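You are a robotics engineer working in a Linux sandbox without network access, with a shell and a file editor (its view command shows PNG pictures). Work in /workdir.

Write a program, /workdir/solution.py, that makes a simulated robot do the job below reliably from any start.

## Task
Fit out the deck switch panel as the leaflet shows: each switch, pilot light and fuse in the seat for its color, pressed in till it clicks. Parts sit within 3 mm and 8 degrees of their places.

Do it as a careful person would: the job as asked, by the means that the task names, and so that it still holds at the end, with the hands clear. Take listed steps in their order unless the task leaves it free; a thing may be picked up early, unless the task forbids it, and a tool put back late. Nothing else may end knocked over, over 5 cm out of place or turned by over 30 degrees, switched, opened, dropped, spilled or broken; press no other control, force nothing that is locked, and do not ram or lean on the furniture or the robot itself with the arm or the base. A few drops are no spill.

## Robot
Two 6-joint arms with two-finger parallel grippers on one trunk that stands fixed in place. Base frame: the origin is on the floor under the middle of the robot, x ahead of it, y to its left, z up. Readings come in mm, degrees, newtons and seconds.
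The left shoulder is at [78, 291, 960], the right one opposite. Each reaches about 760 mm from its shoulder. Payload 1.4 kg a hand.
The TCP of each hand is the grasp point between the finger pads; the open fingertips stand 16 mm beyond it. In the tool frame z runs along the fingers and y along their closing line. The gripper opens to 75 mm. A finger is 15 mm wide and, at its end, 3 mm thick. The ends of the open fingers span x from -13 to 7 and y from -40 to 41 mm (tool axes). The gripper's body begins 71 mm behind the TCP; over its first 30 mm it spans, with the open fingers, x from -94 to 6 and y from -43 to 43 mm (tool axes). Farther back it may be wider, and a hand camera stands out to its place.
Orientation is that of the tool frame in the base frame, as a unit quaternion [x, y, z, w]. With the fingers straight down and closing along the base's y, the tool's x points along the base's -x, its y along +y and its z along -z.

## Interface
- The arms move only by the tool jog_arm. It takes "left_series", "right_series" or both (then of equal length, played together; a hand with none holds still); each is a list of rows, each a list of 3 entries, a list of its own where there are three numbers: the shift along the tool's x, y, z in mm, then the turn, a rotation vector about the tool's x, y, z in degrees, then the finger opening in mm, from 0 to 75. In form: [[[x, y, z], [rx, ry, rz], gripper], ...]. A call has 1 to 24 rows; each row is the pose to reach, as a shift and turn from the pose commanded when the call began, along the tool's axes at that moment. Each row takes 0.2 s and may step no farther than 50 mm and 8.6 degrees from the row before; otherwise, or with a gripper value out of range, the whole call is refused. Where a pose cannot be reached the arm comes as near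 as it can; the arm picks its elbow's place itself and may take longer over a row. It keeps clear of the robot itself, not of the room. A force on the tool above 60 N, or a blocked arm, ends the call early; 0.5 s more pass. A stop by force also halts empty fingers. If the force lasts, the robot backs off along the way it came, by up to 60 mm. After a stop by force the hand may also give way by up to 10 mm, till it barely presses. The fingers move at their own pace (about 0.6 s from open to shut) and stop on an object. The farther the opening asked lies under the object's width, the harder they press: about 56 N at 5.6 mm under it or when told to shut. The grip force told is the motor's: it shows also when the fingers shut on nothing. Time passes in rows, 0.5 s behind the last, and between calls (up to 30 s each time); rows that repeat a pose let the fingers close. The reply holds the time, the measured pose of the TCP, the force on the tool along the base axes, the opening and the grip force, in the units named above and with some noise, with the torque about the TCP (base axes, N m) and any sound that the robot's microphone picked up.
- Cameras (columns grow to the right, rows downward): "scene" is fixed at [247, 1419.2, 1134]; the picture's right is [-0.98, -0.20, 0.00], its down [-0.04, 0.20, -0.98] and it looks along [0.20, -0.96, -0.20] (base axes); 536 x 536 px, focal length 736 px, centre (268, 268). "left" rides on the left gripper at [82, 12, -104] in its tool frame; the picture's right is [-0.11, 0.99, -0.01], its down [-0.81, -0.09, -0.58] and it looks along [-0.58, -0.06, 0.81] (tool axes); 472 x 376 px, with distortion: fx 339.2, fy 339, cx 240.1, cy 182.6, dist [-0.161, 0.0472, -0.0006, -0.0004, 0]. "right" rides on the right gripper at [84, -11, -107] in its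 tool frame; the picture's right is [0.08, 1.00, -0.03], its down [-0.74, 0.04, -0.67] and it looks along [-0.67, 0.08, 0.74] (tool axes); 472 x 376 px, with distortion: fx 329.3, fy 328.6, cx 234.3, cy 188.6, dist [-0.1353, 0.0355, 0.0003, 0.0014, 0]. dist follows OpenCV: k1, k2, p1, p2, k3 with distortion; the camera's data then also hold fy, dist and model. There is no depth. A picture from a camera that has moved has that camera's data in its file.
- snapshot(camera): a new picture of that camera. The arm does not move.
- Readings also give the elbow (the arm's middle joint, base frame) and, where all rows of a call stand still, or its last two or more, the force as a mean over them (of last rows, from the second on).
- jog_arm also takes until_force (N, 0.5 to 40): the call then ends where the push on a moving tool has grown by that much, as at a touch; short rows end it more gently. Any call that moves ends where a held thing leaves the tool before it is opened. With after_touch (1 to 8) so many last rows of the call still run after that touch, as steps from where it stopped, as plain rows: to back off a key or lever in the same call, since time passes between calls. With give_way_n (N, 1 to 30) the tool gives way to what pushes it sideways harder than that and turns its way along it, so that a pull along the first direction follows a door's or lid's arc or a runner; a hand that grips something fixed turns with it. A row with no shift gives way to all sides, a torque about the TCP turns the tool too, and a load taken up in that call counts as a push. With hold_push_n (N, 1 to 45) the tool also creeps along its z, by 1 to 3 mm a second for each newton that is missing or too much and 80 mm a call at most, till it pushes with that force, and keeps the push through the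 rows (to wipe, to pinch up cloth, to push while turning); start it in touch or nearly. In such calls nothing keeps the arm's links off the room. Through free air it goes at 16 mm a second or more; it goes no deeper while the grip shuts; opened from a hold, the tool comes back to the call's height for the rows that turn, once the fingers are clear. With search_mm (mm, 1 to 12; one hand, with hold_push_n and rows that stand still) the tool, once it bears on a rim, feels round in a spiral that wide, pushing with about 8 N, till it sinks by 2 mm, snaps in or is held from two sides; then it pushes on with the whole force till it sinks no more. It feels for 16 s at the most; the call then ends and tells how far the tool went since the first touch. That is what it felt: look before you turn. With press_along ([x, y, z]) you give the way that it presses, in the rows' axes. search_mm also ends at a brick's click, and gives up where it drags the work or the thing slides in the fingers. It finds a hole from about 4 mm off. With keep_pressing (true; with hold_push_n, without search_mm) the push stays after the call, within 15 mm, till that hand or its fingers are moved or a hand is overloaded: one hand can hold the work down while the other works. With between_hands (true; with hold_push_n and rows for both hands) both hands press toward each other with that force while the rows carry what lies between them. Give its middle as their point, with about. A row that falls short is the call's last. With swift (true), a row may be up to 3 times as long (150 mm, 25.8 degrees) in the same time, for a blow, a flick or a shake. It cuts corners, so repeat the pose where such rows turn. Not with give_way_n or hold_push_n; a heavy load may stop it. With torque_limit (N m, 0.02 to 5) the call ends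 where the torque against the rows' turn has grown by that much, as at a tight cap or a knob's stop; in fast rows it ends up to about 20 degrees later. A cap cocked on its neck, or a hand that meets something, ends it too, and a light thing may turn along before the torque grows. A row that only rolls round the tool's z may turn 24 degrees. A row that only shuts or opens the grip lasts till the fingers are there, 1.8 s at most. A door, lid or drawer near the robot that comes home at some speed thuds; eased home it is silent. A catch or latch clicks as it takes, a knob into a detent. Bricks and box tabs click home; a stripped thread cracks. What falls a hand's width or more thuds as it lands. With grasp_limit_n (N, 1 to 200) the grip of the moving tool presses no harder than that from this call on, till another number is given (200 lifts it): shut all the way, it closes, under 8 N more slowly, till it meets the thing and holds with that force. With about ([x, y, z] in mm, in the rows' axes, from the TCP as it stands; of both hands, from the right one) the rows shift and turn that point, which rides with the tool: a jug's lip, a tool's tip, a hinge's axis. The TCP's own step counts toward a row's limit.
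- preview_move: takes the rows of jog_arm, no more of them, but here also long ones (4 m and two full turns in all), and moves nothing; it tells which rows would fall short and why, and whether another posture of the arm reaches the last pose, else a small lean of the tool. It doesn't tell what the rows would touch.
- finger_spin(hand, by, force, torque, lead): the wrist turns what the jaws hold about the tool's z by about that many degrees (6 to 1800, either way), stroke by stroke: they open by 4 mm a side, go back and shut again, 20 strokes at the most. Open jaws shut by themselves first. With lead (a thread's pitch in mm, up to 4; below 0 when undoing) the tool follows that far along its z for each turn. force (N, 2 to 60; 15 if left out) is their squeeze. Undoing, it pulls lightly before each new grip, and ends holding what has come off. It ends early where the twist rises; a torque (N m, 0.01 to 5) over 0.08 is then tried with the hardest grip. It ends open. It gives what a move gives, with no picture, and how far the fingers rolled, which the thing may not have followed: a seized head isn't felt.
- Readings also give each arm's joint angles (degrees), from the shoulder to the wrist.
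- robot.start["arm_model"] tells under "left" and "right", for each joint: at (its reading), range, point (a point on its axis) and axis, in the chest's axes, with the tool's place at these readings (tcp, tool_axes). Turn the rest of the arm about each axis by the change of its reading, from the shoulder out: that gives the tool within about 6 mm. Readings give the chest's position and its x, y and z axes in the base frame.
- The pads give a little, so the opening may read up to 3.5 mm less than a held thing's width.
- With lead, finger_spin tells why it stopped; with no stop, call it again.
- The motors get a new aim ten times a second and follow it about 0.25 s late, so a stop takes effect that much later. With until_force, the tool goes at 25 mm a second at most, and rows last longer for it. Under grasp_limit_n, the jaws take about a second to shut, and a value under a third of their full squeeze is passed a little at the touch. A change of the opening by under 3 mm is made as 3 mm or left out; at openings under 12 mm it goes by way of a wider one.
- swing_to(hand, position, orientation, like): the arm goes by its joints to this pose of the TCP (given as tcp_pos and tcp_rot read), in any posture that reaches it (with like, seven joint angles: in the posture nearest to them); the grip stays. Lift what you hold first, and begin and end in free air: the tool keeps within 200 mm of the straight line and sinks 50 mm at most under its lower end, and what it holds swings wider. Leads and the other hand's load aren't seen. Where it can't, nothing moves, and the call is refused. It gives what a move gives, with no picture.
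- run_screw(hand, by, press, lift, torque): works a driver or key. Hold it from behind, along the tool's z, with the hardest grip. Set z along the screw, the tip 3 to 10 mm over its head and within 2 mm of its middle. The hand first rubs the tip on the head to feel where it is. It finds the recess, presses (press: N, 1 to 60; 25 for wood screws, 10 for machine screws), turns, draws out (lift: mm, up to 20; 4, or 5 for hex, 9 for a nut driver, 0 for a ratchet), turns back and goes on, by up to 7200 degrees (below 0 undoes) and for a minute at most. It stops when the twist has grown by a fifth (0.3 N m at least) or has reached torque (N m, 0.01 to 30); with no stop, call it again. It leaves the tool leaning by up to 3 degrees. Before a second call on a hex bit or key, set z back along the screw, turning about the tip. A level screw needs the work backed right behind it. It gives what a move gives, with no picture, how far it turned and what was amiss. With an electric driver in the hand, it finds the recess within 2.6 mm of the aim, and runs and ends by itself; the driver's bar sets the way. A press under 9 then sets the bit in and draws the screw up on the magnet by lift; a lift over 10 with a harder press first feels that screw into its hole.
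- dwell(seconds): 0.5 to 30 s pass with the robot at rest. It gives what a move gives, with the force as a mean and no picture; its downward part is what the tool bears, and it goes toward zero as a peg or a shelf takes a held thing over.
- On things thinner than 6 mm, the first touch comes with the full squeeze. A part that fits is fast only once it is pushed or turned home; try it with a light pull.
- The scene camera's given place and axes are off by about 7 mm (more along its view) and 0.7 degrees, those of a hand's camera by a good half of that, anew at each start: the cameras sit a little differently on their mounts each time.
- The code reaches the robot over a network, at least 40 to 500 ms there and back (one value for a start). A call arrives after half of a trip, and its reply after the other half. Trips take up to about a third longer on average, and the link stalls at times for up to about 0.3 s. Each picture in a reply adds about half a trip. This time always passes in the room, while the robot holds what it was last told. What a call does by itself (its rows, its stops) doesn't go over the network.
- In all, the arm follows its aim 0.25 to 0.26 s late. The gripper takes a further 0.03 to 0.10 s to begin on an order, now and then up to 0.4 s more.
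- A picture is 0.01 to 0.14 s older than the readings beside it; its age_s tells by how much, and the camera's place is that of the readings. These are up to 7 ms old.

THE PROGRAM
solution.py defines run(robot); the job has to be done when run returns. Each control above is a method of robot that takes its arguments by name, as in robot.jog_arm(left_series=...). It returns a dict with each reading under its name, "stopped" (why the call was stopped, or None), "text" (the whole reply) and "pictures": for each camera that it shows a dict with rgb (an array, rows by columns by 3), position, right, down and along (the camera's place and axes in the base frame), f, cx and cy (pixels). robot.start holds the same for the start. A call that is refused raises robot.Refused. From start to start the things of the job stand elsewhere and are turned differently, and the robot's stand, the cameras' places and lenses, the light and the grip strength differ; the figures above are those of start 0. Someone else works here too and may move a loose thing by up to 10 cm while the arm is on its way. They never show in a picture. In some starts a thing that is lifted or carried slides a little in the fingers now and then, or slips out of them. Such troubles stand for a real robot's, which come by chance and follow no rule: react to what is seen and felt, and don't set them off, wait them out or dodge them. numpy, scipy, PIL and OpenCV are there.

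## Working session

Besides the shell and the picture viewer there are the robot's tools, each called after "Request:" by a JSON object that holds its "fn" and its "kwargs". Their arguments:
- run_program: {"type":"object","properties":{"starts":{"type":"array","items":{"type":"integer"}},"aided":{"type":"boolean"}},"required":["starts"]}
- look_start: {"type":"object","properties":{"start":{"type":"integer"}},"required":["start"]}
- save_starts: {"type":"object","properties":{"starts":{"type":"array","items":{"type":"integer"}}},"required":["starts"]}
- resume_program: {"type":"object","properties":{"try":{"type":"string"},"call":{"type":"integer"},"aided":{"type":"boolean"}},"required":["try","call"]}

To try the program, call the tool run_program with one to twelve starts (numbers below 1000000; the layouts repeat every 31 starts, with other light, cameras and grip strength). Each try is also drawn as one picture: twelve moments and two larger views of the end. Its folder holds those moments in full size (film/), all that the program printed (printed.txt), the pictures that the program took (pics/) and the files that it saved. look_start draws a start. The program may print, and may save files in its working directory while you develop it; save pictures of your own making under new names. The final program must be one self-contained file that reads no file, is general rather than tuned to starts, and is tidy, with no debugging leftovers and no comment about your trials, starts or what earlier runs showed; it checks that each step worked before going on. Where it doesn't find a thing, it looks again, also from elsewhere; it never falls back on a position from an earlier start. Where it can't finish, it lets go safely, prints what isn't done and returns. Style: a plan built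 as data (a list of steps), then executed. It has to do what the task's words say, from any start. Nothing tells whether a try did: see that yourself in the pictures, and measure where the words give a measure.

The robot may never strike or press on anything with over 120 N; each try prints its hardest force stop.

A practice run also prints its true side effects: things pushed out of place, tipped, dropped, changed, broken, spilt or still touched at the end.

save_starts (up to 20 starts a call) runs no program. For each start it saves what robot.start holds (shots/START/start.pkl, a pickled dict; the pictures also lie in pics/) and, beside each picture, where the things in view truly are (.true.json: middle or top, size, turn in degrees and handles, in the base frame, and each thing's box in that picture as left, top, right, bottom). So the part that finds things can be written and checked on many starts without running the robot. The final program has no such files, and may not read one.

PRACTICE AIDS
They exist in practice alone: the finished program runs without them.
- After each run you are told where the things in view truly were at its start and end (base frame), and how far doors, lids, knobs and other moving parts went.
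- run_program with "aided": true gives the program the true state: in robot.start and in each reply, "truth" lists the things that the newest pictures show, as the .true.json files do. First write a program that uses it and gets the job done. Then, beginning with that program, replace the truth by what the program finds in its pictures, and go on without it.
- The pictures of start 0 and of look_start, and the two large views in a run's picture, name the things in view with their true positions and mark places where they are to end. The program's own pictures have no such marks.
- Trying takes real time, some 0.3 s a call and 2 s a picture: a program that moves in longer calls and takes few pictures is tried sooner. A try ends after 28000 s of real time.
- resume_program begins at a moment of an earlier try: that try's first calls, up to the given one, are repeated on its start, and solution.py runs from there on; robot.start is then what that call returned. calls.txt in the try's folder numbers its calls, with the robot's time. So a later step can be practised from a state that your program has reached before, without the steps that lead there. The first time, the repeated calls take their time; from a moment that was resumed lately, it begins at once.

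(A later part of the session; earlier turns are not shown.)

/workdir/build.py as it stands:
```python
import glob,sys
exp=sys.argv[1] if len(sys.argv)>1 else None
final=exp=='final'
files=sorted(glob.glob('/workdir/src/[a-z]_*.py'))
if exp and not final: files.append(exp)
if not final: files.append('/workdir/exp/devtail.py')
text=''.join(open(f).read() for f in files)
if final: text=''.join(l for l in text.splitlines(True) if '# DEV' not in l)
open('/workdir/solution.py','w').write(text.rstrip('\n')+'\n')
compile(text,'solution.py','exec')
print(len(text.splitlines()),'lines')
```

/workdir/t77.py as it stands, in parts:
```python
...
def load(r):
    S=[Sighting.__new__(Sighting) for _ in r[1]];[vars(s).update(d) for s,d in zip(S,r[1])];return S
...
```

```bash
cd /workdir && cat src/k_carry.py src/z_main.py
```

```text
# ---------------------------------------------------------------------------
# Taking a part and setting it in
# ---------------------------------------------------------------------------

STRAYS = (-14, -7, 0, 7, 14)
FEELS = (0, -2, 2, 0, -4, 4, -1, 1)
NUDGES = (7, 11, 16)
PRESSES = (16, 22, 28, 33, 37, 41, 45, 49)
SLIDES = (-4.5, -3, -1.5, 1.5, 3, 4.5, 6, 7.5, 9, 10.5, 12, 14)


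class Gone(Setback):
    """A part is not where it was seen."""


class Stuck(Setback):
    """A part has stuck half way into its hole."""


class Carry:
    """One leg of a part's route."""

    def __init__(self, bench, part, leg):
        self.bench, self.part, self.leg, self.arm = bench, part, leg, leg.arm
        self.target = leg.target
        self.held = None            # the part in the tool's frame
        self.fix = np.eye(4)        # from where the panel is reckoned to where this hand last saw it
        self.landing = np.zeros(2)  # how far beside its place the part is reckoned to be, once it has touched down
        self.depth = -part.kind.foot * part.scale

    def aloft(self, tool, back=0.0):
        """A pose at cruising height over a tool pose, `back` mm short of it."""
        over = upright(*tool[:2, 3], max(self.bench.cruise, tool[2, 3]), yaw_of(tool))
        return within_reach(self.arm, over @ shift(-back) @ pointing(0, max(-np.arcsin(tool[2, 0]), -10 * DEG)))

    def sight_panel(self, view):
        """Look where the panel's empty seats are. If they fit badly, try whether they fit well somewhat off."""
        back = inverse(view.pose)
        solids = [(part.kind.hull, back @ part.body, 2.0) for part in self.bench.parts if part.column is not None]
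        if self.held:
            solids.append((self.held.kind.hull, back @ view.tool @ self.held.body, 2.0))

        def fitted(offset, reaches, spread):
            return fit_panel(view, shift(*offset) @ self.fix @ self.bench.panel, reaches, [spread] * 3 + [0.003] * 3,
                             self.bench.seated(), solids)

        fit = fitted((0, 0), (6, 4, 2, 2), 1.2)
        if fit.share < 0.8:
            far = best_fit(fitted(offset, (10, 6, 4, 2, 2), 2.0) for offset in itertools.product(STRAYS, repeat=2))
            trace("   wide %.2f %.2f %d" % (fit.share, far.share, far.matched))  # DEV
            if far.share > max(0.8, fit.share + 0.15) and far.matched > 30:
                trace("!! WIDE")  # DEV
                fit = far
        if fit.share > 0.6 and fit.matched > 12:
            self.fix = view.pose @ fit.pose @ inverse(self.bench.panel)
        trace("   panel %.2f %d" % (fit.share, fit.seen), short(gap(self.target.pose, self.fix @ self.target.pose)))  # DEV

    def sight_part(self, first=False):
        """Look whether the part still stands where it did, and refine its pose."""
        view, part = self.arm.look(), self.part
        view.screens += self.bench.screens(view, part)
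        guess = replace(part, doubt=part.doubt + spreads(0.6, 0.6, 0.4, 0.1, 0.1, 0.3))
        if part.column is not None:
            self.sight_panel(view)
            seat = self.fix @ self.bench.seat(part.kind, part.column).pose
            guess = replace(part, pose=shift(*gap(part.pose, seat)[:2]) @ part.pose,
                            doubt=spreads(0.3, 0.5, 1.5, 1, 1, 1.5))
        elif first:
            guess = best_match(view, replace(part, doubt=part.doubt + spreads(4, 4, 1.2, 0, 0, 4)), [part.pose], 10)
        changes = ((0, 0), (-1.5, 0), (1.5, 0), (0, -10), (0, 10))[:1 if not first else 5 if part.column is None else 3]
        poses = [upright(*guess.head + z * UP, yaw * DEG) @ shift(*-guess.head) @ guess.pose for z, yaw in changes]
        seen = by_merit(fit_merit(view, replace(guess, pose=pose)) for pose in poses)[0]
        trace("   part %.2f" % seen.merit, short(gap(part.pose, seen.pose)))  # DEV
        if seen.merit < (1.25 if first else 0.6):
            raise Gone("the part is not where it was")
        if seen.merit >= 1.0:
            part.pose, part.doubt = seen.pose, seen.doubt

    def holds(self):
        return self.held is not None and abs(self.arm.opening - self.leg.width - 1.5) < 6.5

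    def sight_held(self, view):
        """Check that the part is still in the fingers, and whether it has slid in them."""
        if not self.holds():
            raise Setback("the part is not in the fingers")
        guess = replace(self.held, doubt=self.held.doubt + spreads(0.3, 0.2, 0.3, 0.1, 0.5, 0.1))

        def slide(fitted):
            return np.linalg.norm(fitted.head - guess.head)

        fits = [fit_merit(view, guess, view.tool)]
        if fits[0].merit < 1.6:
            down = view.tool[2, :3] * [-1, 0, -1]
            slid = [fit_merit(view, replace(guess, pose=shift(*way * down) @ guess.pose), view.tool) for way in SLIDES]
            fits += [fitted for fitted in slid if fitted.merit > 1.15]
        self.held = max(fits, key=lambda fitted: fitted.merit - min(0.06 * slide(fitted), 0.3))
        if slide(self.held) > 3:
            trace("   !! SLID %.1f" % slide(self.held), [round(float(f.merit), 2) for f in fits])  # DEV
            self.held = fit_merit(view, replace(self.held, doubt=spreads(0.7, 0.3, 0.7, 0.3, 3, 0.3)), view.tool)
        trace("   held %.2f w %.1f" % (self.held.merit, self.arm.opening), short(gap(self.arm.tool @ inverse(self.leg.grasp), self.arm.tool @ self.held.pose)))  # DEV

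    @property
    def at_part(self):
        return levelled(self.part.pose @ self.leg.grasp)

    def approach(self):
        """Bring the open fingers round the part, with a look at it after each move."""
        arm = self.arm
        arm.grip = min(self.leg.width + 34, WIDE_OPEN)
        arm.move(self.aloft(self.at_part, 50), 35)
        lookout = within_reach(arm, shift(*turn(2, yaw_of(self.at_part))[:2, 0] * -35, 60) @ self.at_part)
        arm.move(lookout if self.bench.is_clear(arm.skin(arm.grip), lookout, leeway=8) else self.aloft(lookout))
        self.sight_part(first=True)
        arm.grip = self.leg.width + ROOM_TO_GRIP
        for height, pace in ((26, 15), (1, 6)):
            arm.move(shift(z=height) @ self.at_part, pace)
            self.sight_part()
        arm.home_in(self.at_part, PAD, (0.9, 0.8, 1.5))
        self.sight_part()
        trace("  at part", arm.tries, short(gap(self.at_part, arm.tool, PAD)))  # DEV
        if np.linalg.norm(gap(self.at_part, arm.tool, PAD)[:3]) > 5.5:
            raise Gone("the fingers do not get round the part")

    def in_hand(self, tool):
        """The part in the tool's frame, if the fingers met it at this pose and squared it up between them."""
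        free = np.array([1, 0, 1, 0, 1, 0])
        into_tool = np.kron(np.eye(2), tool[:3, :3].T) * free[:, None]
        pose = motion(free * motion_vector(inverse(tool) @ self.at_part)) @ inverse(self.leg.grasp)
        doubt = into_tool @ self.part.doubt @ into_tool.T + spreads(0.3, 0.5, 0.3, 0.5, 1, 0.5)
        return replace(self.part, pose=pose, doubt=doubt)

    def shut(self):
        """Shut the fingers gently, and tell where the hand was before."""
        arm, before, width = self.arm, self.arm.tool, self.leg.width
        arm.set_grip(0.0, by_way_of=np.arange(width + 9, max(width - 7, 0), -3.2))
        trace("  shut", short(gap(before, arm.tool, PAD)), arm.opening)  # DEV
        return before

    def take(self):
        """Grip the part, anew and higher if the fingers catch its wider rim, and see how they hold it."""
        arm = self.arm
        self.bench.parts.remove(self.part)
        before = self.shut()
        for higher in (1.2, 2.4):
            if arm.opening > self.leg.width + 2:
                trace("!! REGRIP")  # DEV
                arm.set_grip(self.leg.width + ROOM_TO_GRIP)
                arm.home_in(shift(*higher * self.part.pose[:3, 2]) @ self.at_part, PAD, (0.9, 0.8, 1.5))
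                before = self.shut()
        view = arm.look()
        guess = max(map(self.in_hand, (before, arm.tool)), key=lambda guess: fit_merit(view, guess, view.tool).merit)
        self.held = replace(guess, sunk=False, column=None)
        if not self.holds():
            raise Setback("the fingers missed the part")

    def lift(self):
        self.arm.move(shift(z=self.depth + 10) @ self.arm.tool, 6)
        self.sight_held(self.arm.look())
        self.arm.move(self.aloft(self.arm.tool), 15)

    def over_target(self, height, ahead=0.0):
        """The tool's pose that holds the part `height` over its place."""
        tool = self.fix @ shift(z=height) @ self.target.pose @ inverse(self.held.pose)
        return shift(*turn(2, yaw_of(tool))[:2, 0] * ahead) @ tool

    @property
    def offset(self):
        """Where the held part is, from its place."""
        return gap(self.fix @ self.target.pose, self.arm.tool @ self.held.pose)

    @property
    def astray(self):
        return np.hypot(*self.offset[:2]) > 6.5

    def inspect(self):
        view = self.arm.look()
        self.sight_held(view)
        if self.target.column is not None:
            self.sight_panel(view)

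    def bear_down(self, how, height, force):
        how(shift(*self.landing) @ self.over_target(height), self.held.pose[:3, 3], force)
        trace("   " + how.__name__, force, self.arm.wound, short(self.offset), self.arm.force, self.arm.clicked)  # DEV

    def settle(self):
        self.landing = self.offset[:2]
        self.bear_down(self.arm.push, 0, 3)

    @property
    def entered(self):
        """Whether the foot is in its hole. The farther it seems to be beside it, the deeper it must have sunk."""
        sunk, beside = self.depth - self.offset[2], np.hypot(*self.offset[:2])
        return self.arm.clicked or (sunk > max(6.3, beside + 3.8) and not self.astray)

    @property
    def stuck(self):
        return not self.arm.clicked and self.offset[2] > self.part.kind.travel + 2.5

    def ease_in(self):
        """Where the part has cocked in its hole, bring its head back over the hole, so that it rights itself."""
        for force in NUDGES:
            if self.stuck:
                trace("!! COCKED")  # DEV
                righted = shift(*-0.3 * self.offset[:2]) @ self.over_target(self.offset[2] + 2)
                self.arm.home_in(righted, self.held.head, (0.8, 1.5, 2.0))
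                trace("  righted", self.arm.tries, short(self.offset))  # DEV
                self.settle()
            if self.stuck:
                self.bear_down(self.arm.stroke, 0, force)
        if self.stuck:
            raise Stuck("the part has stuck in its hole")

    def enter(self):
        """Lower the part's foot into its hole; where it lands on the rim, try a little before and beyond."""
        arm = self.arm
        for ahead in FEELS:
            if self.offset[2] < self.depth + 2:
                arm.move(shift(z=self.depth + 3 - self.offset[2]) @ arm.tool, 4)
            arm.move(self.over_target(self.depth + 5, ahead), 6)
            self.inspect()
            foot = moved(self.held.pose, -self.depth * UP)
            arm.home_in(self.over_target(self.depth + 3, ahead), foot, (0.6, 1.2, 1.5))
            trace("  hover", ahead, arm.tries, short(self.offset))  # DEV
            arm.move(self.over_target(self.depth - 9, ahead), 2.5)
            trace("   down", short(self.offset), arm.force)  # DEV
            self.settle()
            for force in NUDGES:
                if not self.entered and not self.astray:
                    self.bear_down(arm.stroke, 0, force)
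            if self.entered:
                self.ease_in()
                return
            trace("!! RIM")  # DEV
        raise Setback("the part does not go into its hole")

    def deliver(self):
        """Carry the part to its place and lower it till it is borne there."""
        arm, self.fix = self.arm, np.eye(4)
        arm.move(self.aloft(self.over_target(0)))
        arm.move(within_reach(arm, self.over_target(self.depth + 24)), 15)
        self.inspect()
        if self.target.hole:
            self.enter()
        else:
            arm.move(shift(*self.offset[:2]) @ self.over_target(0), 3)
            trace("   lowered", short(self.offset), arm.force)  # DEV

    def transfer(self):
        """Take the part to its place; if that fails with the part still in hand, put it back."""
        try:
            self.lift()
            self.deliver()
        except Setback as setback:
            if isinstance(setback, Stuck) or self.arm.clicked or not self.holds():
                raise
            trace("!! PUT BACK", traceback.format_exc()[-60:])  # DEV
            self.target = Place(self.part.pose, self.part.column, self.part.sunk)
            self.lift()
            self.deliver()
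            self.settle()
            raise

    def press(self):
        """Press ever harder till the part clicks. If it skids off, set it in anew."""
        self.held.presses += 1
        for force in PRESSES:
            if self.astray and not self.arm.clicked:
                trace("!! SKID")  # DEV
                self.enter()
                self.settle()
            if not self.arm.clicked:
                self.bear_down(self.arm.stroke, 0, force)

    def let_go(self):
        """Open the fingers and draw the hand off. The part is listed again if it has got to its place."""
        arm, target = self.arm, self.target
        arrived = self.held is not None and (arm.clicked or (self.holds() and not self.astray))
        if self.held and not (arrived and target.steady):
            self.bench.last_seen = arm.tool[:3, 3]
        if arrived:
            proud = 0 if arm.clicked or not target.hole else max(self.offset[2], 0)
            part = replace(self.held, pose=shift(z=proud) @ target.pose, doubt=spreads(2, 2, 1, 0.3, 0.3, 2),
                           column=target.column, sunk=target.hole, home=arm.clicked)
            if target.steady:
                self.bench.parts.append(part)
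            with suppress(Setback):
                self.bear_down(arm.push, proud, 0)
        with suppress(Setback):
            arm.set_grip(max(arm.grip, self.leg.width + ROOM_TO_GRIP))
        with suppress(Setback):
            arm.move(within_reach(arm, shift(z=26) @ arm.tool, -1), 6)
        arm.move(self.aloft(arm.tool, 20))

    def run(self):
        part = self.part
        self.arm.clicked = False
        try:
            self.approach()
            self.take()
            if part.column is None or part.column != self.target.column or part.cocked:
                self.transfer()
            self.settle()
            if self.target.column is not None and LEAFLET[part.kind][self.target.column] == part.colour:
                self.press()
        finally:
            self.let_go()


# ---------------------------------------------------------------------------
# The plan
# ---------------------------------------------------------------------------

SEARCH_GRID = list(itertools.product(range(320, 700, 120), range(-560, 641, 150)))
ROUNDS = 3
MOST_LEGS, MOST_SETBACKS = 10, 3    # in one go at a seat
MOST_SECONDS = 7200


class Job:
    def __init__(self, robot):
        self.arms = {hand: Arm(robot, hand) for hand in SIDE}
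        self.bench = None
        self.surveys, self.vain_searches = Counter(), Counter()

    @property
    def in_time(self):
        return all(arm.time < MOST_SECONDS for arm in self.arms.values())

    def call_on(self, arm):
        """Give an arm the table to itself."""
        for other in self.arms.values():
            if other is not arm:
                park(other)
        arm.swing(arm.q)

    def call_nearest(self, spot):
        arm = min(self.arms.values(), key=lambda arm: np.linalg.norm(arm_foot(arm.hand) - spot))
        self.call_on(arm)
        return arm

    def measure(self):
        self.bench = measure_up(list(self.arms.values()))

    def is_measured(self):
        return self.bench is not None

    def look_over(self, hand):
        arm, bench = self.arms[hand], self.bench
        self.call_on(arm)
        survey(arm, bench, [kind for kind in LEAFLET if STOCK_SIDE[kind] == hand], self.surveys[hand])
        if not self.surveys[hand]:
            bench.front = min([bench.front] + [moved(inverse(bench.frame), part.head)[0] for part in bench.parts])
        self.surveys[hand] += 1

    def is_listed(self, hand):
        return self.is_measured() and not any(self.bench.missing(kind) for kind in LEAFLET if STOCK_SIDE[kind] == hand)

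    def search(self, kind):
        """Search for the missing parts of a kind, outward from where one was last seen."""
        bench, aside = self.bench, (0, 30, -30)[self.vain_searches[kind]]
        bench.decoys, origin = [], bench.last_seen[:2]
        for x, y in [origin] + sorted(SEARCH_GRID, key=lambda spot: np.linalg.norm(spot - origin)):
            if bench.missing(kind) and bench.is_on_site(x, y) and self.in_time:
                spot = bench.floor(x, y)
                search_at(self.call_nearest(spot), bench, spot, aside, kind)
        self.vain_searches[kind] += bool(bench.missing(kind))

    def next_leg(self, kind, column):
        """The part to be moved toward a seat, and its next leg. One that has fallen goes first."""
        bench, arms, colour = self.bench, list(self.arms.values()), LEAFLET[kind][column]
        occupant = bench.seated().get((kind.name, column))
        parts = [occupant] if occupant else [part for part in bench.parts if part.kind is kind
                                             and (part.column is None or LEAFLET[kind][part.column] != colour)]
        parts = [part for part in parts if part.colour == colour and part.presses < 3]
        routes = [(part, legs) for part in parts if (legs := Router(bench, arms, part).route(bench.seat(kind, column)))]
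        routes = routes or [(part, legs) for part in parts if (legs := Router(bench, arms, part, rough=True).way_out())]
        if not routes:
            trace("!! NO ROUTE", colour, kind.name, column + 1, [p.head for p in parts])  # DEV
            return None
        part, legs = min(routes, key=lambda route: (not route[0].fallen, route_cost(route[1])))
        trace(colour, kind.name, column + 1, part.head, (np.arcsin(part.pose[2, :3].clip(-1, 1)) / DEG).round(), show(legs))  # DEV
        return part, legs[0]

    def carry(self, part, leg):
        """Take a part over one leg of its route, and tell whether that worked."""
        self.call_on(leg.arm)
        try:
            Carry(self.bench, part, leg).run()
        except Setback as setback:
            trace("!! SETBACK", setback)  # DEV
            if isinstance(setback, Gone):
                self.bench.lose(part)
                if part.sunk and part.column is None:
                    self.look_over(STOCK_SIDE[part.kind])
            return False
        return True

    def fill(self, kind, column):
        """Work on a seat, leg by leg, till its part has clicked home or nothing more can be tried."""
        outcomes = []
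        while len(outcomes) < MOST_LEGS and outcomes.count(False) < MOST_SETBACKS and self.in_time:
            checkpoint(self)  # DEV
            if self.bench.missing(kind) and self.vain_searches[kind] < 3:
                self.search(kind)
            occupant = self.bench.seated().get((kind.name, column))
            if occupant and self.bench.is_proud(occupant) and not occupant.cocked:
                look_again(self.call_nearest(occupant.head), self.bench, occupant)
            if self.is_filled(kind, column) or not (move := self.next_leg(kind, column)):
                return
            outcomes.append(self.carry(*move))

    def is_filled(self, kind, column):
        return self.is_measured() and any(part.home and (part.kind, part.column) == (kind, column)
                                          for part in self.bench.parts)

    def clear_hands(self):
        for arm in self.arms.values():
            park(arm)

    def are_hands_clear(self):
        return all(is_parked(arm) for arm in self.arms.values())


@dataclass
class Step:
    title: str
    action: Callable
    check: Callable
    arguments: tuple = ()
    needs_panel: bool = True

    def is_done(self, job):
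        return self.check(job, *self.arguments)

    def attempt(self, job):
        if self.is_done(job) or (self.needs_panel and not job.is_measured()):
            return
        try:
            self.action(job, *self.arguments)
        except (Setback, ValueError, cv2.error) as trouble:
            trace("!! STEP", traceback.format_exc()[-600:])  # DEV
            print(f"{self.title}: {trouble}")


def make_plan():
    """The stages of the job in their order, each a list of steps."""
    return [[Step("find the panel", Job.measure, Job.is_measured, needs_panel=False)],
            [Step(f"find the parts on the {hand}", Job.look_over, Job.is_listed, (hand,)) for hand in SIDE],
            *([Step(f"{colour} {kind.name} in seat {column + 1}", Job.fill, Job.is_filled, (kind, column))
               for column, colour in enumerate(colours)] for kind, colours in LEAFLET.items()),
            [Step("take the hands clear", Job.clear_hands, Job.are_hands_clear, needs_panel=False)]]


def run(robot):
    """Carry out the plan. Within a stage, a step that has failed is tried again after the others."""
    job = Job(robot)
    job = dev_job(job, robot)  # DEV
    for stage in make_plan():
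        for step in stage * ROUNDS:
            step.attempt(job)
        for step in stage:
            if not step.is_done(job):
                print("not done:", step.title)
```

View /workdir/start0/pics/000_scene.png

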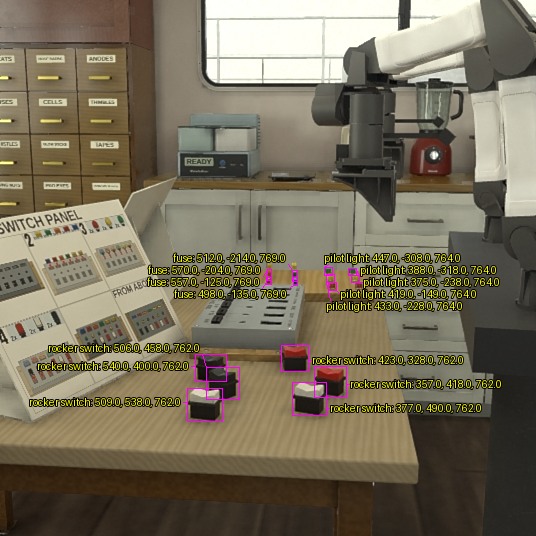

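```bash
cd /workdir && ls start0/pics shots | head -60; ls shots/0 shots/0/pics; cat shots/0/pics/*scene*.true.json | head -60; ls runs | tail -20; ls v | head -100
```

```text
shots:
0
1
10
11
12
13
14
15
16
17
18
19
2
20
21
22
23
24
25
26
27
28
29
3
30
31
32
33
34
35
36
4
5
6
62
67
7
8
9
98

start0/pics:
000_left.json
000_left.png
000_right.json
000_right.png
000_scene.json
000_scene.png
shots/0:
pics
start.pkl

shots/0/pics:
000_left.json
000_left.png
000_left.true.json
000_right.json
000_right.png
000_right.true.json
000_scene.json
000_scene.png
000_scene.true.json
{"time_s": 0.0, "things": [{"name": "rocker switch", "centre": [506.0, 458.0, 762.0], "size": [27.0, 40.0, 35.0], "yaw": -120.0, "tilt": 0, "foot_top_z": [744.0, 779.0], "box": [206, 367, 239, 399]}, {"name": "pilot light", "centre": [388.0, -318.0, 764.0], "size": [18.0, 18.0, 30.0], "yaw": 148.0, "tilt": 0, "foot_top_z": [749.0, 779.0], "box": [348, 268, 356, 275]}, {"name": "fuse", "centre": [498.0, -135.0, 769.0], "size": [31.0, 10.0, 37.0], "yaw": 100.0, "tilt": 0, "foot_top_z": [750.0, 787.0], "box": [293, 277, 297, 285]}, {"name": "rocker switch", "centre": [540.0, 400.0, 762.0], "size": [27.0, 40.0, 35.0], "yaw": 75.0, "tilt": 0, "foot_top_z": [744.0, 779.0], "box": [195, 354, 226, 381]}, {"name": "pilot light", "centre": [375.0, -238.0, 764.0], "size": [18.0, 18.0, 30.0], "yaw": 132.0, "tilt": 0, "foot_top_z": [749.0, 779.0], "box": [351, 275, 359, 282]}, {"name": "fuse", "centre": [557.0, -125.0, 769.0], "size": [31.0, 10.0, 37.0], "yaw": -76.0, "tilt": 0, "foot_top_z": [750.0, 787.0], "box": [266, 277, 271, 284]}, {"name": "rocker switch", "centre": [377.0, 490.0, 762.0], "size": [27.0, 40.0, 35.0], "yaw": -101.0, "tilt": 0, "foot_top_z": [744.0, 779.0], "box": [292, 382, 326, 415]}, {"name": "pilot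 light", "centre": [447.0, -308.0, 764.0], "size": [18.0, 18.0, 30.0], "yaw": -94.0, "tilt": 0, "foot_top_z": [749.0, 779.0], "box": [324, 267, 332, 275]}, {"name": "fuse", "centre": [570.0, -204.0, 769.0], "size": [31.0, 10.0, 37.0], "yaw": -80.0, "tilt": 0, "foot_top_z": [750.0, 787.0], "box": [267, 269, 271, 280]}, {"name": "rocker switch", "centre": [357.0, 418.0, 762.0], "size": [27.0, 40.0, 35.0], "yaw": -106.0, "tilt": 0, "foot_top_z": [744.0, 779.0], "box": [314, 366, 346, 397]}, {"name": "pilot light", "centre": [419.0, -149.0, 764.0], "size": [18.0, 18.0, 30.0], "yaw": -66.0, "tilt": 0, "foot_top_z": [749.0, 779.0], "box": [328, 282, 336, 290]}, {"name": "fuse", "centre": [512.0, -214.0, 769.0], "size": [31.0, 10.0, 37.0], "yaw": -80.0, "tilt": 0, "foot_top_z": [750.0, 787.0], "box": [292, 270, 297, 281]}, {"name": "rocker switch", "centre": [509.0, 538.0, 762.0], "size": [27.0, 40.0, 35.0], "yaw": 86.0, "tilt": 0, "foot_top_z": [744.0, 779.0], "box": [187, 388, 222, 421]}, {"name": "pilot light", "centre": [433.0, -228.0, 764.0], "size": [18.0, 18.0, 30.0], "yaw": -104.0, "tilt": 0, "foot_top_z": [749.0, 779.0], "box": [326, 274, 334, 282]}, {"name": "fuse", "centre": [526.0, -294.0, 769.0], "size": [31.0, 10.0, 37.0], "yaw": 100.0, "tilt": 0, "foot_top_z": [750.0, 787.0]}, {"name": "rocker switch", "centre": [423.0, 328.0, 762.0], "size": [27.0, 40.0, 35.0], "yaw": -73.0, "tilt": 0, "foot_top_z": [744.0, 779.0], "box": [281, 345, 308, 371]}]}040_start164
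040_start54321
040_start777777
041_start165
041_start166
041_start167
041_start168
041_start169
041_start170
041_start171
041_start172
041_start173
041_start174
041_start175
041_start176
042_start172
043_start158
043_start165
043_start169
043_start172
a.png
b.png
c.png
```

```bash
cd /workdir && ls runs | head -40; ls exp old; grep -l -i leaflet exp/* old/* t*.py 2>/dev/null | head -40; for r in runs/00[1-6]*; do echo $r $(ls $r/pics 2>/dev/null | grep -c png); done
```

```text
003_start1
004_start1
005_start0
006_start14
006_start3
006_start5
006_start9
007_start0
007_start3
008_start5
009_start5
010_start5
011_start5
012_start5
013_start5
014_start2
014_start5
014_start8
015_start5
016_start5
017_start5
018_start5
019_start5
020_start5
021_start5
022_start5
023_start5
024_start5
025_start5
026_start5
027_start5
028_start5
029_start12
029_start20
029_start5
029_start8
030_start1
030_start12
030_start2
030_start3
exp:
1.py
2.py
3.py
4.py
5.py
6.py
7.py
8.py
c1.py
cal.py
common.py
devtail.py
e30.py
e31.py
f1.py
g1.py
ins.py
m5.py
m6.py
m7.py
m8.py
p1.py
r.py

old:
explore.py
pan.pkl
pan2.pkl
src1
stats.py
t1.py
t2.py
t2b.py
t3.py
x1.py
x2.py
x3.py
xlib.py
xlib2.py
xlib3.py
exp/devtail.py
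t28.py
t40.py
t41.py
t43.py
t44.py
t45.py
t47.py
t49.py
t50.py
t58.py
t66.py
runs/003_start1 3
runs/004_start1 23
runs/005_start0 10
runs/006_start14 67
runs/006_start3 67
runs/006_start5 66
runs/006_start9 67
```

```bash
cd /workdir && cat mont.py; ls runs/004_start1/pics | grep png; ls runs/005_start0/pics | grep png; cat exp/1.py | head -40; cat exp/devtail.py; df -h . | tail -1
```

```text
import sys,cv2,numpy as np
def mont(files,out,cols,scale=1.0,crop=None,label=True):
    ims=[]
    for f in files:
        im=cv2.imread(f) if isinstance(f,str) else f
        if crop: im=im[crop[1]:crop[3],crop[0]:crop[2]]
        im=cv2.resize(im,None,fx=scale,fy=scale,interpolation=cv2.INTER_CUBIC if scale>1 else cv2.INTER_AREA)
        if label and isinstance(f,str): cv2.putText(im,f[-32:],(3,12),0,0.4,(0,255,255),1)
        ims.append(im)
    H=max(i.shape[0] for i in ims);W=max(i.shape[1] for i in ims)
    rows=(len(ims)+cols-1)//cols
    M=np.zeros((rows*H,cols*W,3),np.uint8)
    for k,i in enumerate(ims):
        M[k//cols*H:k//cols*H+i.shape[0],k%cols*W:k%cols*W+i.shape[1]]=i
    cv2.imwrite(out,M)
if __name__=='__main__':
    mont(sys.argv[4:],sys.argv[1],int(sys.argv[2]),float(sys.argv[3]))
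000_left.png
000_right.png
000_scene.png
003_left.png
007_left.png
010_left.png
014_left.png
017_left.png
021_left.png
025_left.png
029_left.png
033_left.png
036_left.png
040_left.png
045_right.png
048_right.png
052_right.png
055_right.png
059_right.png
063_right.png
066_right.png
070_right.png
071_scene.png
000_left.png
000_right.png
000_scene.png
006_right.png
008_right.png
009_left.png
012_right.png
014_right.png
015_scene.png
019_left.png
import pickle,time,glob
np.set_printoptions(precision=2,suppress=True,linewidth=200)
class Logged:
    def __init__(s,robot):
        s.r=robot;s.start=robot.start;s.Refused=robot.Refused;s.log=[('start',{},robot.start)]
    def __getattr__(s,name):
        def f(**k):
            r=getattr(s.r,name)(**k);s.log.append((name,k,r))
            ex=[l for l in r['text'].split('\n') if not l.startswith(('t:','left_','right_','chest')) and 'allow a turn' not in l] if name!='snapshot' else []
            if ex or r.get('stopped'): print('   #%d'%(len(s.log)-1),name,r.get('stopped'),ex)
            return r
        return f
    def save(s): pickle.dump(s.log,open('log.pkl','wb'))
def run(robot):
    robot=Logged(robot);D=[]
    try:
        for h,sg in (('left',1),('right',-1)):
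            a=Arm(robot,h)
            for P,yaw,lean in (((560,sg*60,870),0,40),):
                T=shift(*P)@pointing(yaw*DEG,lean*DEG);q0=a.readings_at(T);a.swing(q0)
                cur=np.zeros(6);sgn=np.array([1,1,-1,1,1,1])
                for goal in np.r_[3,np.arange(3,-.1,-.2),np.arange(0,3.1,.2),np.arange(3,1.5,-.3),np.arange(1.5,3.1,.3)]:
                    g=goal*FRICTION_LAG*sgn;n=max(1,int(np.abs(g-cur).max()/DEG/.3))
                    a.jog([q0+x for x in np.linspace(cur,g,n+1)[1:]]);cur=g
                    D.append((h,P,goal,g/DEG,(a.q-q0)/DEG,a.force))
            a.swing(a.readings_at(shift(300,380*sg,950)@pointing(0,0)))
    finally:
        robot.save();pickle.dump(D,open('D.pkl','wb'))


import pickle,time,traceback
np.set_printoptions(precision=1,suppress=True,linewidth=200,legacy='1.25')
LOG=[];TR=open('trace.txt','w')
def trace(*a): print('#%d'%(len(LOG)-1),*a,file=TR,flush=True)
def short(g): return ' '.join('%.1f'%x for x in g[:3])+' | '+' '.join('%.1f'%x for x in g[3:]/DEG)
def save_state(panel,arms): pickle.dump((panel,{a.hand:(a.model.values,a.aim,a.cast) for a in arms},None),open('state.pkl','wb'))
class Logged:
    def __init__(s,robot):
        s.r=robot;s.start=robot.start;s.Refused=robot.Refused;LOG.append(('start',{},robot.start))
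    def __getattr__(s,name):
        def f(**k):
            try: r=getattr(s.r,name)(**k)
            except s.Refused as e: trace('!! REFUSED',name,e);raise
            LOG.append((name,k,dict(r,pictures={c:dict(p,rgb=cv2.imencode('.png',np.asarray(p['rgb']))[1].tobytes()) for c,p in r.get('pictures',{}).items()})))
            ex=[l for l in r['text'].split('\n') if not l.startswith(('t:','left_','right_','chest','stops so far','stopped in','heard: snap')) and 'allow a turn' not in l] if name!='snapshot' else []
            if ex or r.get('stopped'): trace('!!',name,r.get('stopped'),ex)
            return r
        return f
_run=run
def run(robot):
    t=time.time()
    try: _run(Logged(robot))
    except Exception as e: trace('!! CRASH',traceback.format_exc());print('CRASH',repr(e))
    finally:
        pickle.dump(LOG,open('log.pkl','wb'));print('real %.0f s cpu %.0f'%(time.time()-t,time.process_time()))
def show(legs):
    if not legs: return 'NONE'
    out=[]
    for l in legs:
        t=l.target.pose@l.grasp
        out.append(f"{l.arm.hand[0]} w{l.width:.0f} lean{-np.arcsin(t[2,0])/DEG:.0f} "+(f"seat{l.target.column+1}" if l.target.hole else f"({t[0,3]:.0f},{t[1,3]:.0f}) tilt{np.arccos(np.clip(l.target.pose[2,2],-1,1))/DEG:.0f}"))
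    return ' > '.join(out)+' c%.0f'%route_cost(legs)
def checkpoint(job):
    b=job.bench
    pickle.dump((np.r_[b.frame[:3,3],yaw_of(b.frame),b.scale],{a.hand:(a.model.values,a.aim,a.cast,a.camera,a.play,a.grip) for a in job.arms.values()},
                 [dict(vars(p),kind=p.kind.name) for p in b.parts],(b.tray,b.front,b.last_seen)),open('ck%d.pkl'%(len(LOG)-1),'wb'))
def dev_job(job,robot):
    return resumed(robot,RESUME) if 'RESUME' in globals() else job
if 'RESUME' in globals():
    _init=Job.__init__
    def _again(job,robot):
        robot.start=dict(robot.dwell(seconds=0.5),pictures={h:robot.snapshot(camera=h)['pictures'][h] for h in SIDE});LOG[0]=('start',{},robot.start);_init(job,robot)
    Job.__init__=_again
def resumed(robot,path):
    panel,st,parts,more=pickle.load(open('/workdir/runs/'+path,'rb'))
    job=Job(robot);job.bench=b=Bench(panel);job.surveys=Counter(SIDE.keys());b.tray,b.front,b.last_seen=more
    for h,a in job.arms.items():
        a.model=HandModel(h,st[h][0]);a.cast=st[h][2];a.aim=st[h][1];a.camera,a.play,a.grip=st[h][3:]
    K={k.name:k for k in LEAFLET}
    b.parts=[Part(**dict(p,kind=K[p['kind']])) for p in parts or []]
    Job.is_listed=lambda s,h:True
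    return job
/dev/vda        252G   16G   67G  19% /
```

```bash
cd /workdir && python -c "
import cv2,numpy as np,pickle
ims=[]
for s in range(0,31):
    d=pickle.load(open(f'shots/{s}/start.pkl','rb'))
    im=d['pictures']['scene']['rgb']
    im=cv2.resize(np.array(im),(268,268),interpolation=cv2.INTER_AREA)
    cv2.putText(im,str(s),(3,15),0,0.5,(255,255,0),1)
    ims.append(im)
ims.append(ims[0]*0)
m=np.vstack([np.hstack(ims[i:i+8]) for i in range(0,32,8)])
cv2.imwrite('v/scenes.png',m[...,::-1])
"
```

```text
(no output)
```

View /workdir/v/scenes.png

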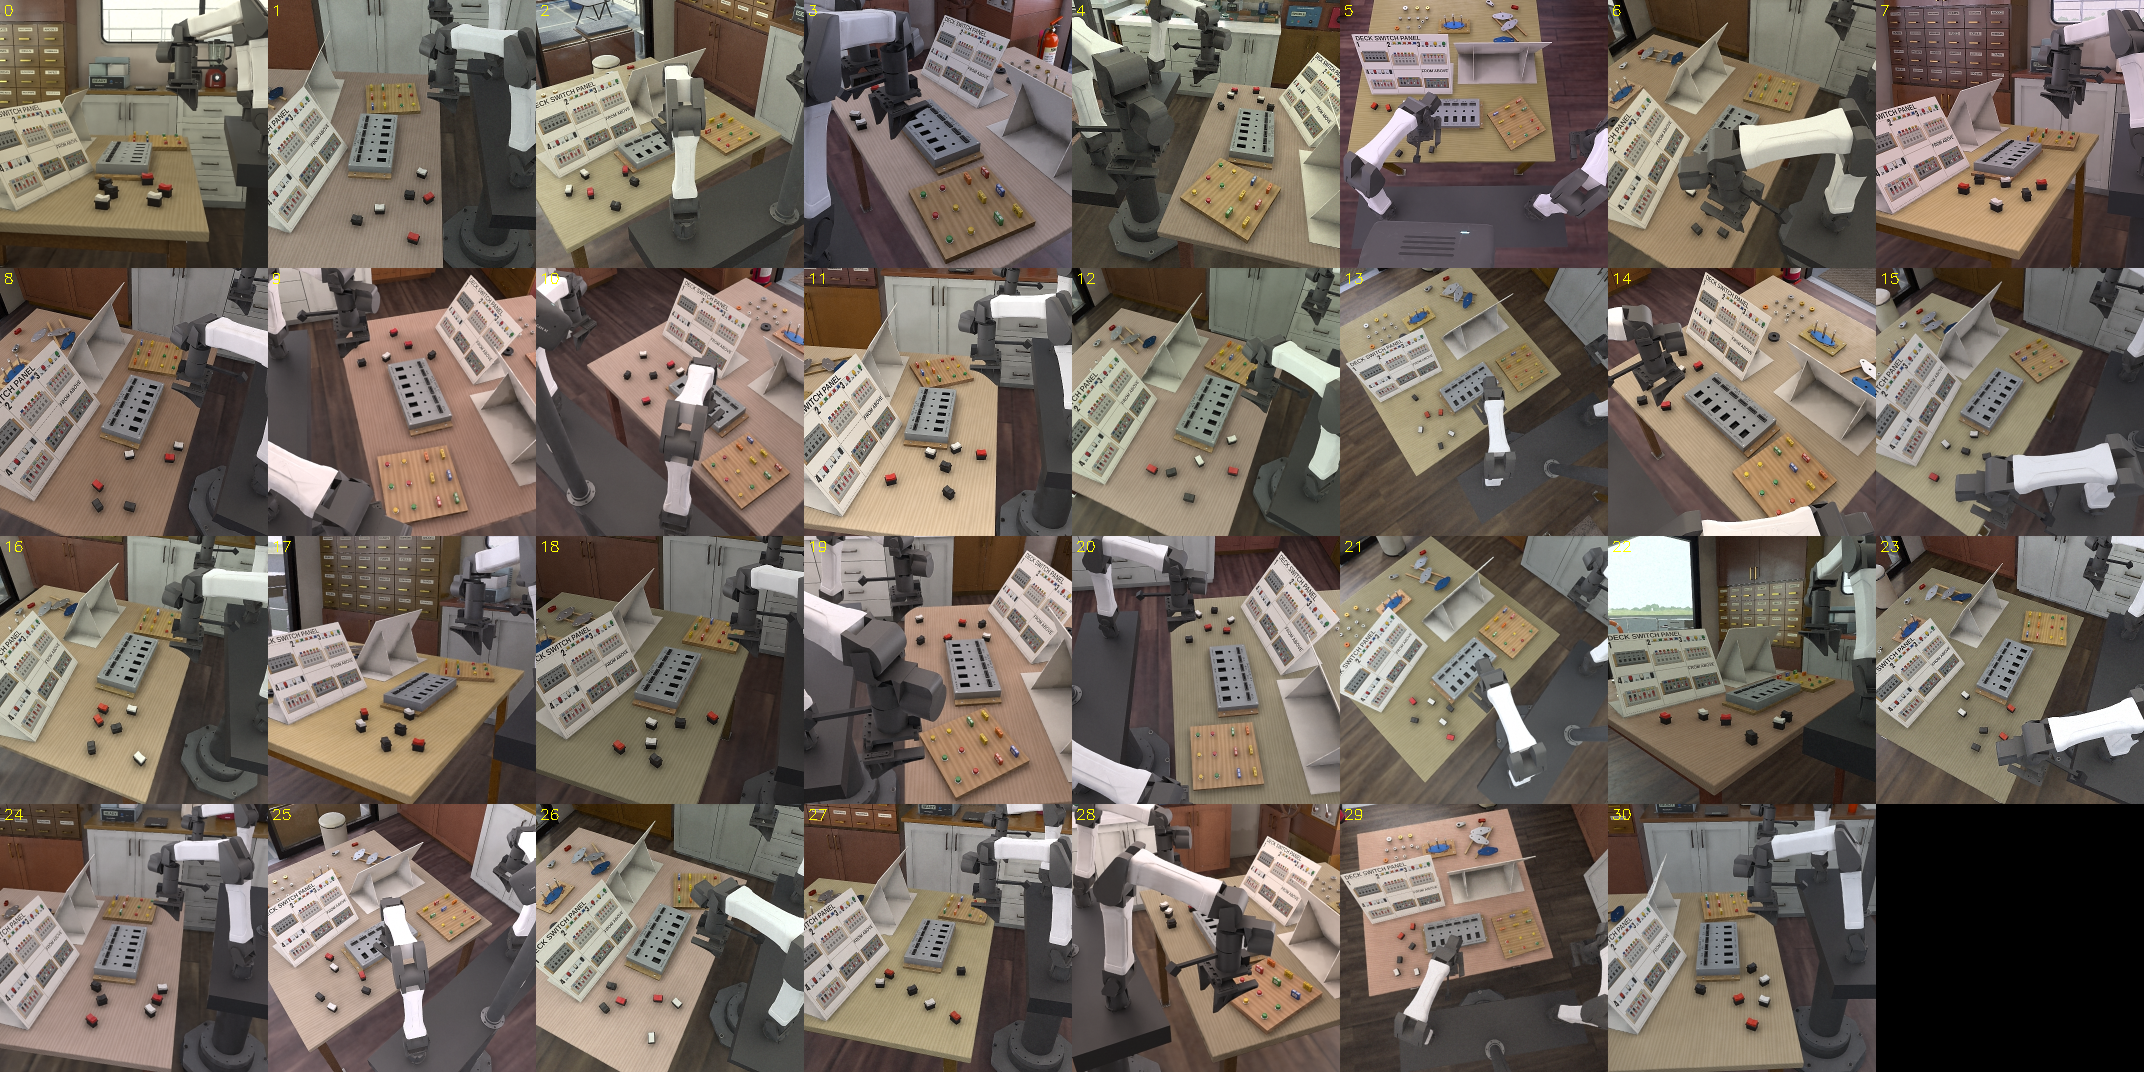

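```bash
cd /workdir && python mont.py v/a.png 4 0.8 runs/004_start1/pics/0{03,07,10,14,17,21,25,29,33,36,40}_left.png runs/005_start0/pics/019_left.png; cat t28.py | head -30; ls pics | head
```

```text
exec(open('dev.py').read())
print(LAY[5].keys(),len(LAY))
im=np.full((760,1300,3),255,np.uint8)
def px(x,y): return (int(650-y),int(980-x))
for d in sorted(glob.glob('shots/*')):
    seen=set()
    for f in glob.glob(d+'/**/*.true.json',recursive=True):
        j=json.load(open(f));j=j if isinstance(j,list) else j.get('things',j)
        for t in j:
            c=t.get('centre') or t.get('middle') or t.get('top');n=t['name']
            col={'fuse':(0,140,255),'pilot light':(0,180,0),'rocker switch':(0,0,0)}.get(n)
            if col: cv2.circle(im,px(*c[:2]),3,col,-1)
            elif 'leaflet' in n or 'panel' in n:
                T=upright(*c,t['yaw']*DEG);a,b=np.array(t['size'][:2])/2
                cv2.polylines(im,[np.array([px(*p[:2]) for p in moved(T,[[a,b,0],[a,-b,0],[-a,-b,0],[-a,b,0]])])],True,(255,0,0) if 'panel' in n else (200,0,200),1)
                if d.endswith(('/5','/2')) and n not in seen: print(t);seen.add(n)
            else: cv2.circle(im,px(*c[:2]),2,(160,160,160),-1)
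for x in range(300,1000,100): cv2.putText(im,str(x),px(x,645),0,.4,0);cv2.line(im,px(x,620),px(x,-650),(220,220,220))
for y in range(-600,601,100): cv2.putText(im,str(y),px(230,y),0,.4,0);cv2.line(im,px(240,y),px(980,y),(220,220,220))
cv2.imwrite('v/a.png',im)
```

View /workdir/v/a.png

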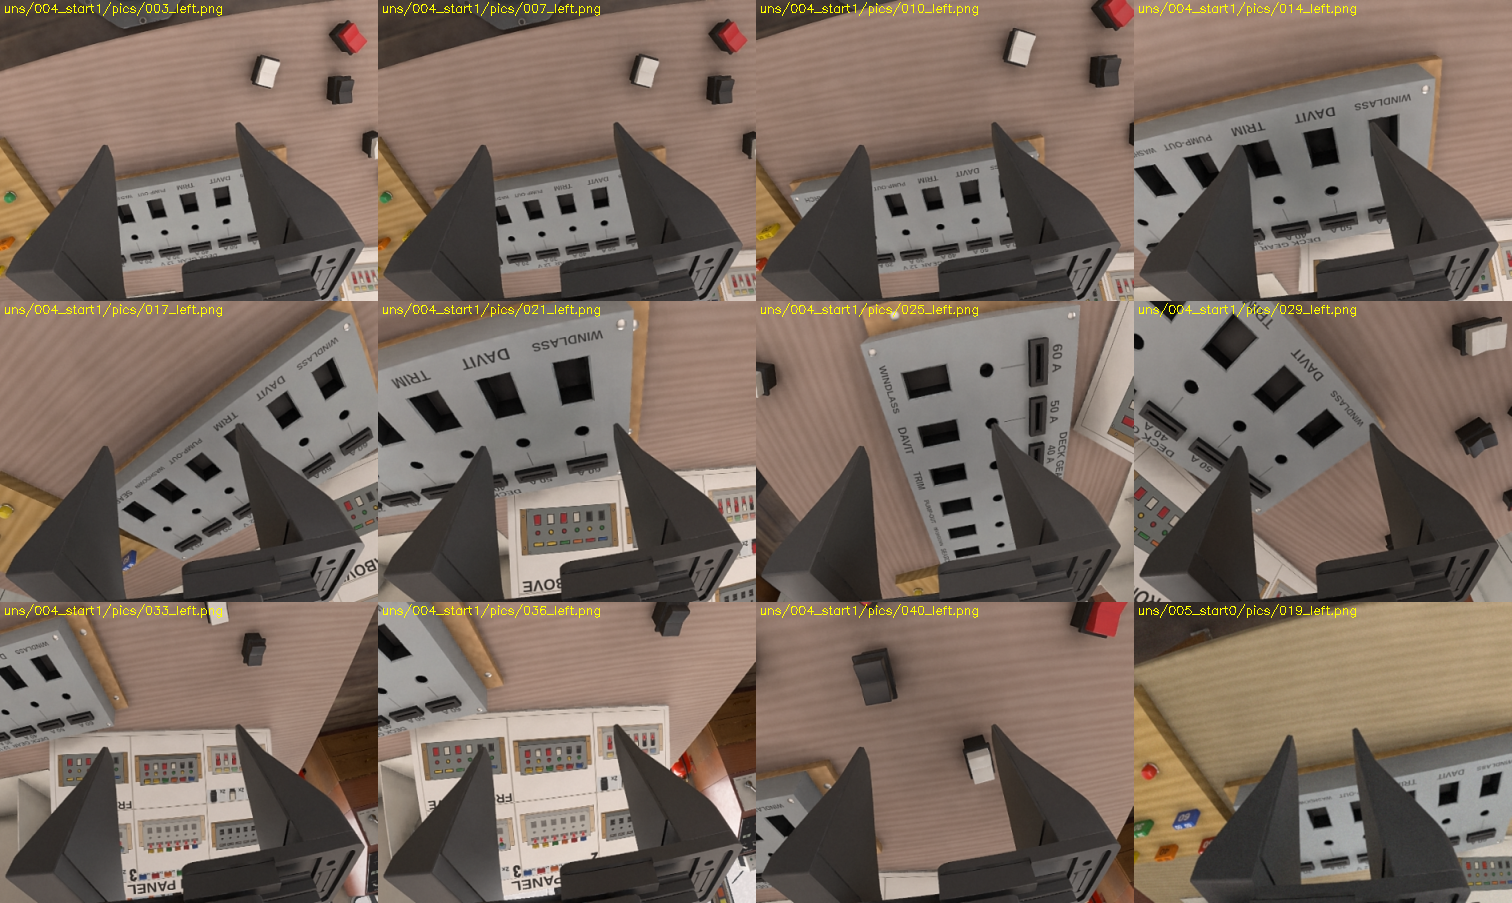

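```bash
cd /workdir && cat dev.py; python build.py >/dev/null; cat > u1.py <<'E'
exec(open('dev.py').read())
for s in range(31):
    T={}
    for f in glob.glob(f'shots/{s}/**/*.true.json',recursive=True):
        for t in json.load(open(f))['things']:
            if 'leaflet' in t['name'] or 'panel' in t['name'] or 'stand' in t['name']: T[t['name'],tuple(t['centre'])]=t
    print(s,[(t['name'][:8],t['centre'],t['size'],t['yaw']) for t in T.values()])
E
python u1.py | cut -c1-260
```

```text
import glob,pickle,sys,time,json
for _f in sorted(glob.glob('/workdir/src/[a-z]_*.py')): exec(compile(open(_f).read(),_f,'exec'))
from mont import mont
np.set_printoptions(precision=2,suppress=True,linewidth=200)
LAY=pickle.load(open('/workdir/layouts.pkl','rb'))
class _R:
    def __init__(s,r): s.start=r
    def snapshot(s,camera):
        p=s.start['pictures'][camera]
        if isinstance(p['rgb'],bytes): p=dict(p,rgb=cv2.imdecode(np.frombuffer(p['rgb'],np.uint8),1))
        return dict(s.start,pictures={camera:p})
    def dwell(s,seconds): return s.start
import copy
def shots(run,log='log.pkl'):
    L=pickle.load(open(glob.glob(f'/workdir/runs/{run}*/{log}')[0],'rb'));out=[];A={h:Arm(_R(L[0][2]),h) for h in SIDE}
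    for i,(n,k,r) in enumerate(L):
        for h in SIDE:
            if h+'_series' in k or k.get('hand')==h: A[h].note(r)
        if n=='snapshot' and k['camera']!='scene':
            a=copy.copy(A[k['camera']]);a.robot=_R(r);a.i=i;out.append(a)
    return out
def see(a,model=None,margin=2.,cast=1.):
    if model is not None: a.model=model if isinstance(model,HandModel) else HandModel(a.hand,model)
    a.cast=cast;return a.look(margin)
def draw(v,fits,k=2,box=None):
    im=cv2.resize(v.rgb[...,::-1].clip(0,255).astype(np.uint8),None,fx=k,fy=k,interpolation=cv2.INTER_CUBIC)
    for f in fits:
        if not hasattr(f,'debug'): continue
        rows,found,good,miss=f.debug
        for p,g in zip(v.project(moved(f.pose,rows[:,:3])),good):
            cv2.circle(im,tuple((((p+.5)*k-.5)*16).astype(int)),14,(0,255,0) if g else (255,0,255),-1,cv2.LINE_AA,4)
    if box is not None:
        c=np.array(box[:2])*k;im=cv2.getRectSubPix(im,(int(box[2]*k),int(box[3]*k)),(float(int(c[0])),float(int(c[1]))))
    return im[::-1,::-1].copy()
def trace(*a): print(*a)
def short(g): return " ".join("%.1f"%x for x in g[:3])+" | "+" ".join("%.1f"%x for x in g[3:]/DEG)
def cmdtrace(run,log='log.pkl',aim=None):
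    L=pickle.load(open(f'/workdir/runs/{run}/{log}','rb'));aim=dict(aim or {});out=[]
    for i,(n,k,r) in enumerate(L):
        if n=='swing_to':
            T=shift(*k['position']);T[:3,:3]=Rotation.from_quat(k['orientation']).as_matrix();aim[k['hand']]=T
        if n=='jog_arm':
            h='left' if 'left_series' in k else 'right';row=k[h+'_series'][-1];aim[h]=aim[h]@motion(np.r_[row[0],np.radians(row[1])])
            T=shift(*r[h+'_tcp_pos']);T[:3,:3]=Rotation.from_quat(r[h+'_tcp_rot']).as_matrix()
            out.append((i,h,len(k[h+'_series']),joint_angles(h,aim[h])[0],joint_angles(h,T)[0],T,r))
    return out
0 []
1 []
2 []
3 []
4 []
5 []
6 []
7 []
8 []
9 []
10 []
11 []
12 []
13 []
14 []
15 []
16 []
17 []
18 []
19 []
20 []
21 []
22 []
23 []
24 []
25 []
26 []
27 []
28 []
29 []
30 []
```

```bash
cd /workdir && python -c "
import cv2
im=cv2.imread('runs/004_start1/pics/021_left.png')[215:376,140:340][::-1,::-1]
a=cv2.resize(im,None,fx=4,fy=4,interpolation=cv2.INTER_CUBIC)
im=cv2.imread('shots/5/pics/000_scene.png')[50:211,10:230]
b=cv2.resize(im,None,fx=4,fy=4,interpolation=cv2.INTER_CUBIC)
import numpy as np
cv2.imwrite('v/a.png',np.hstack([a,b]))"
```

```text
(no output)
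```

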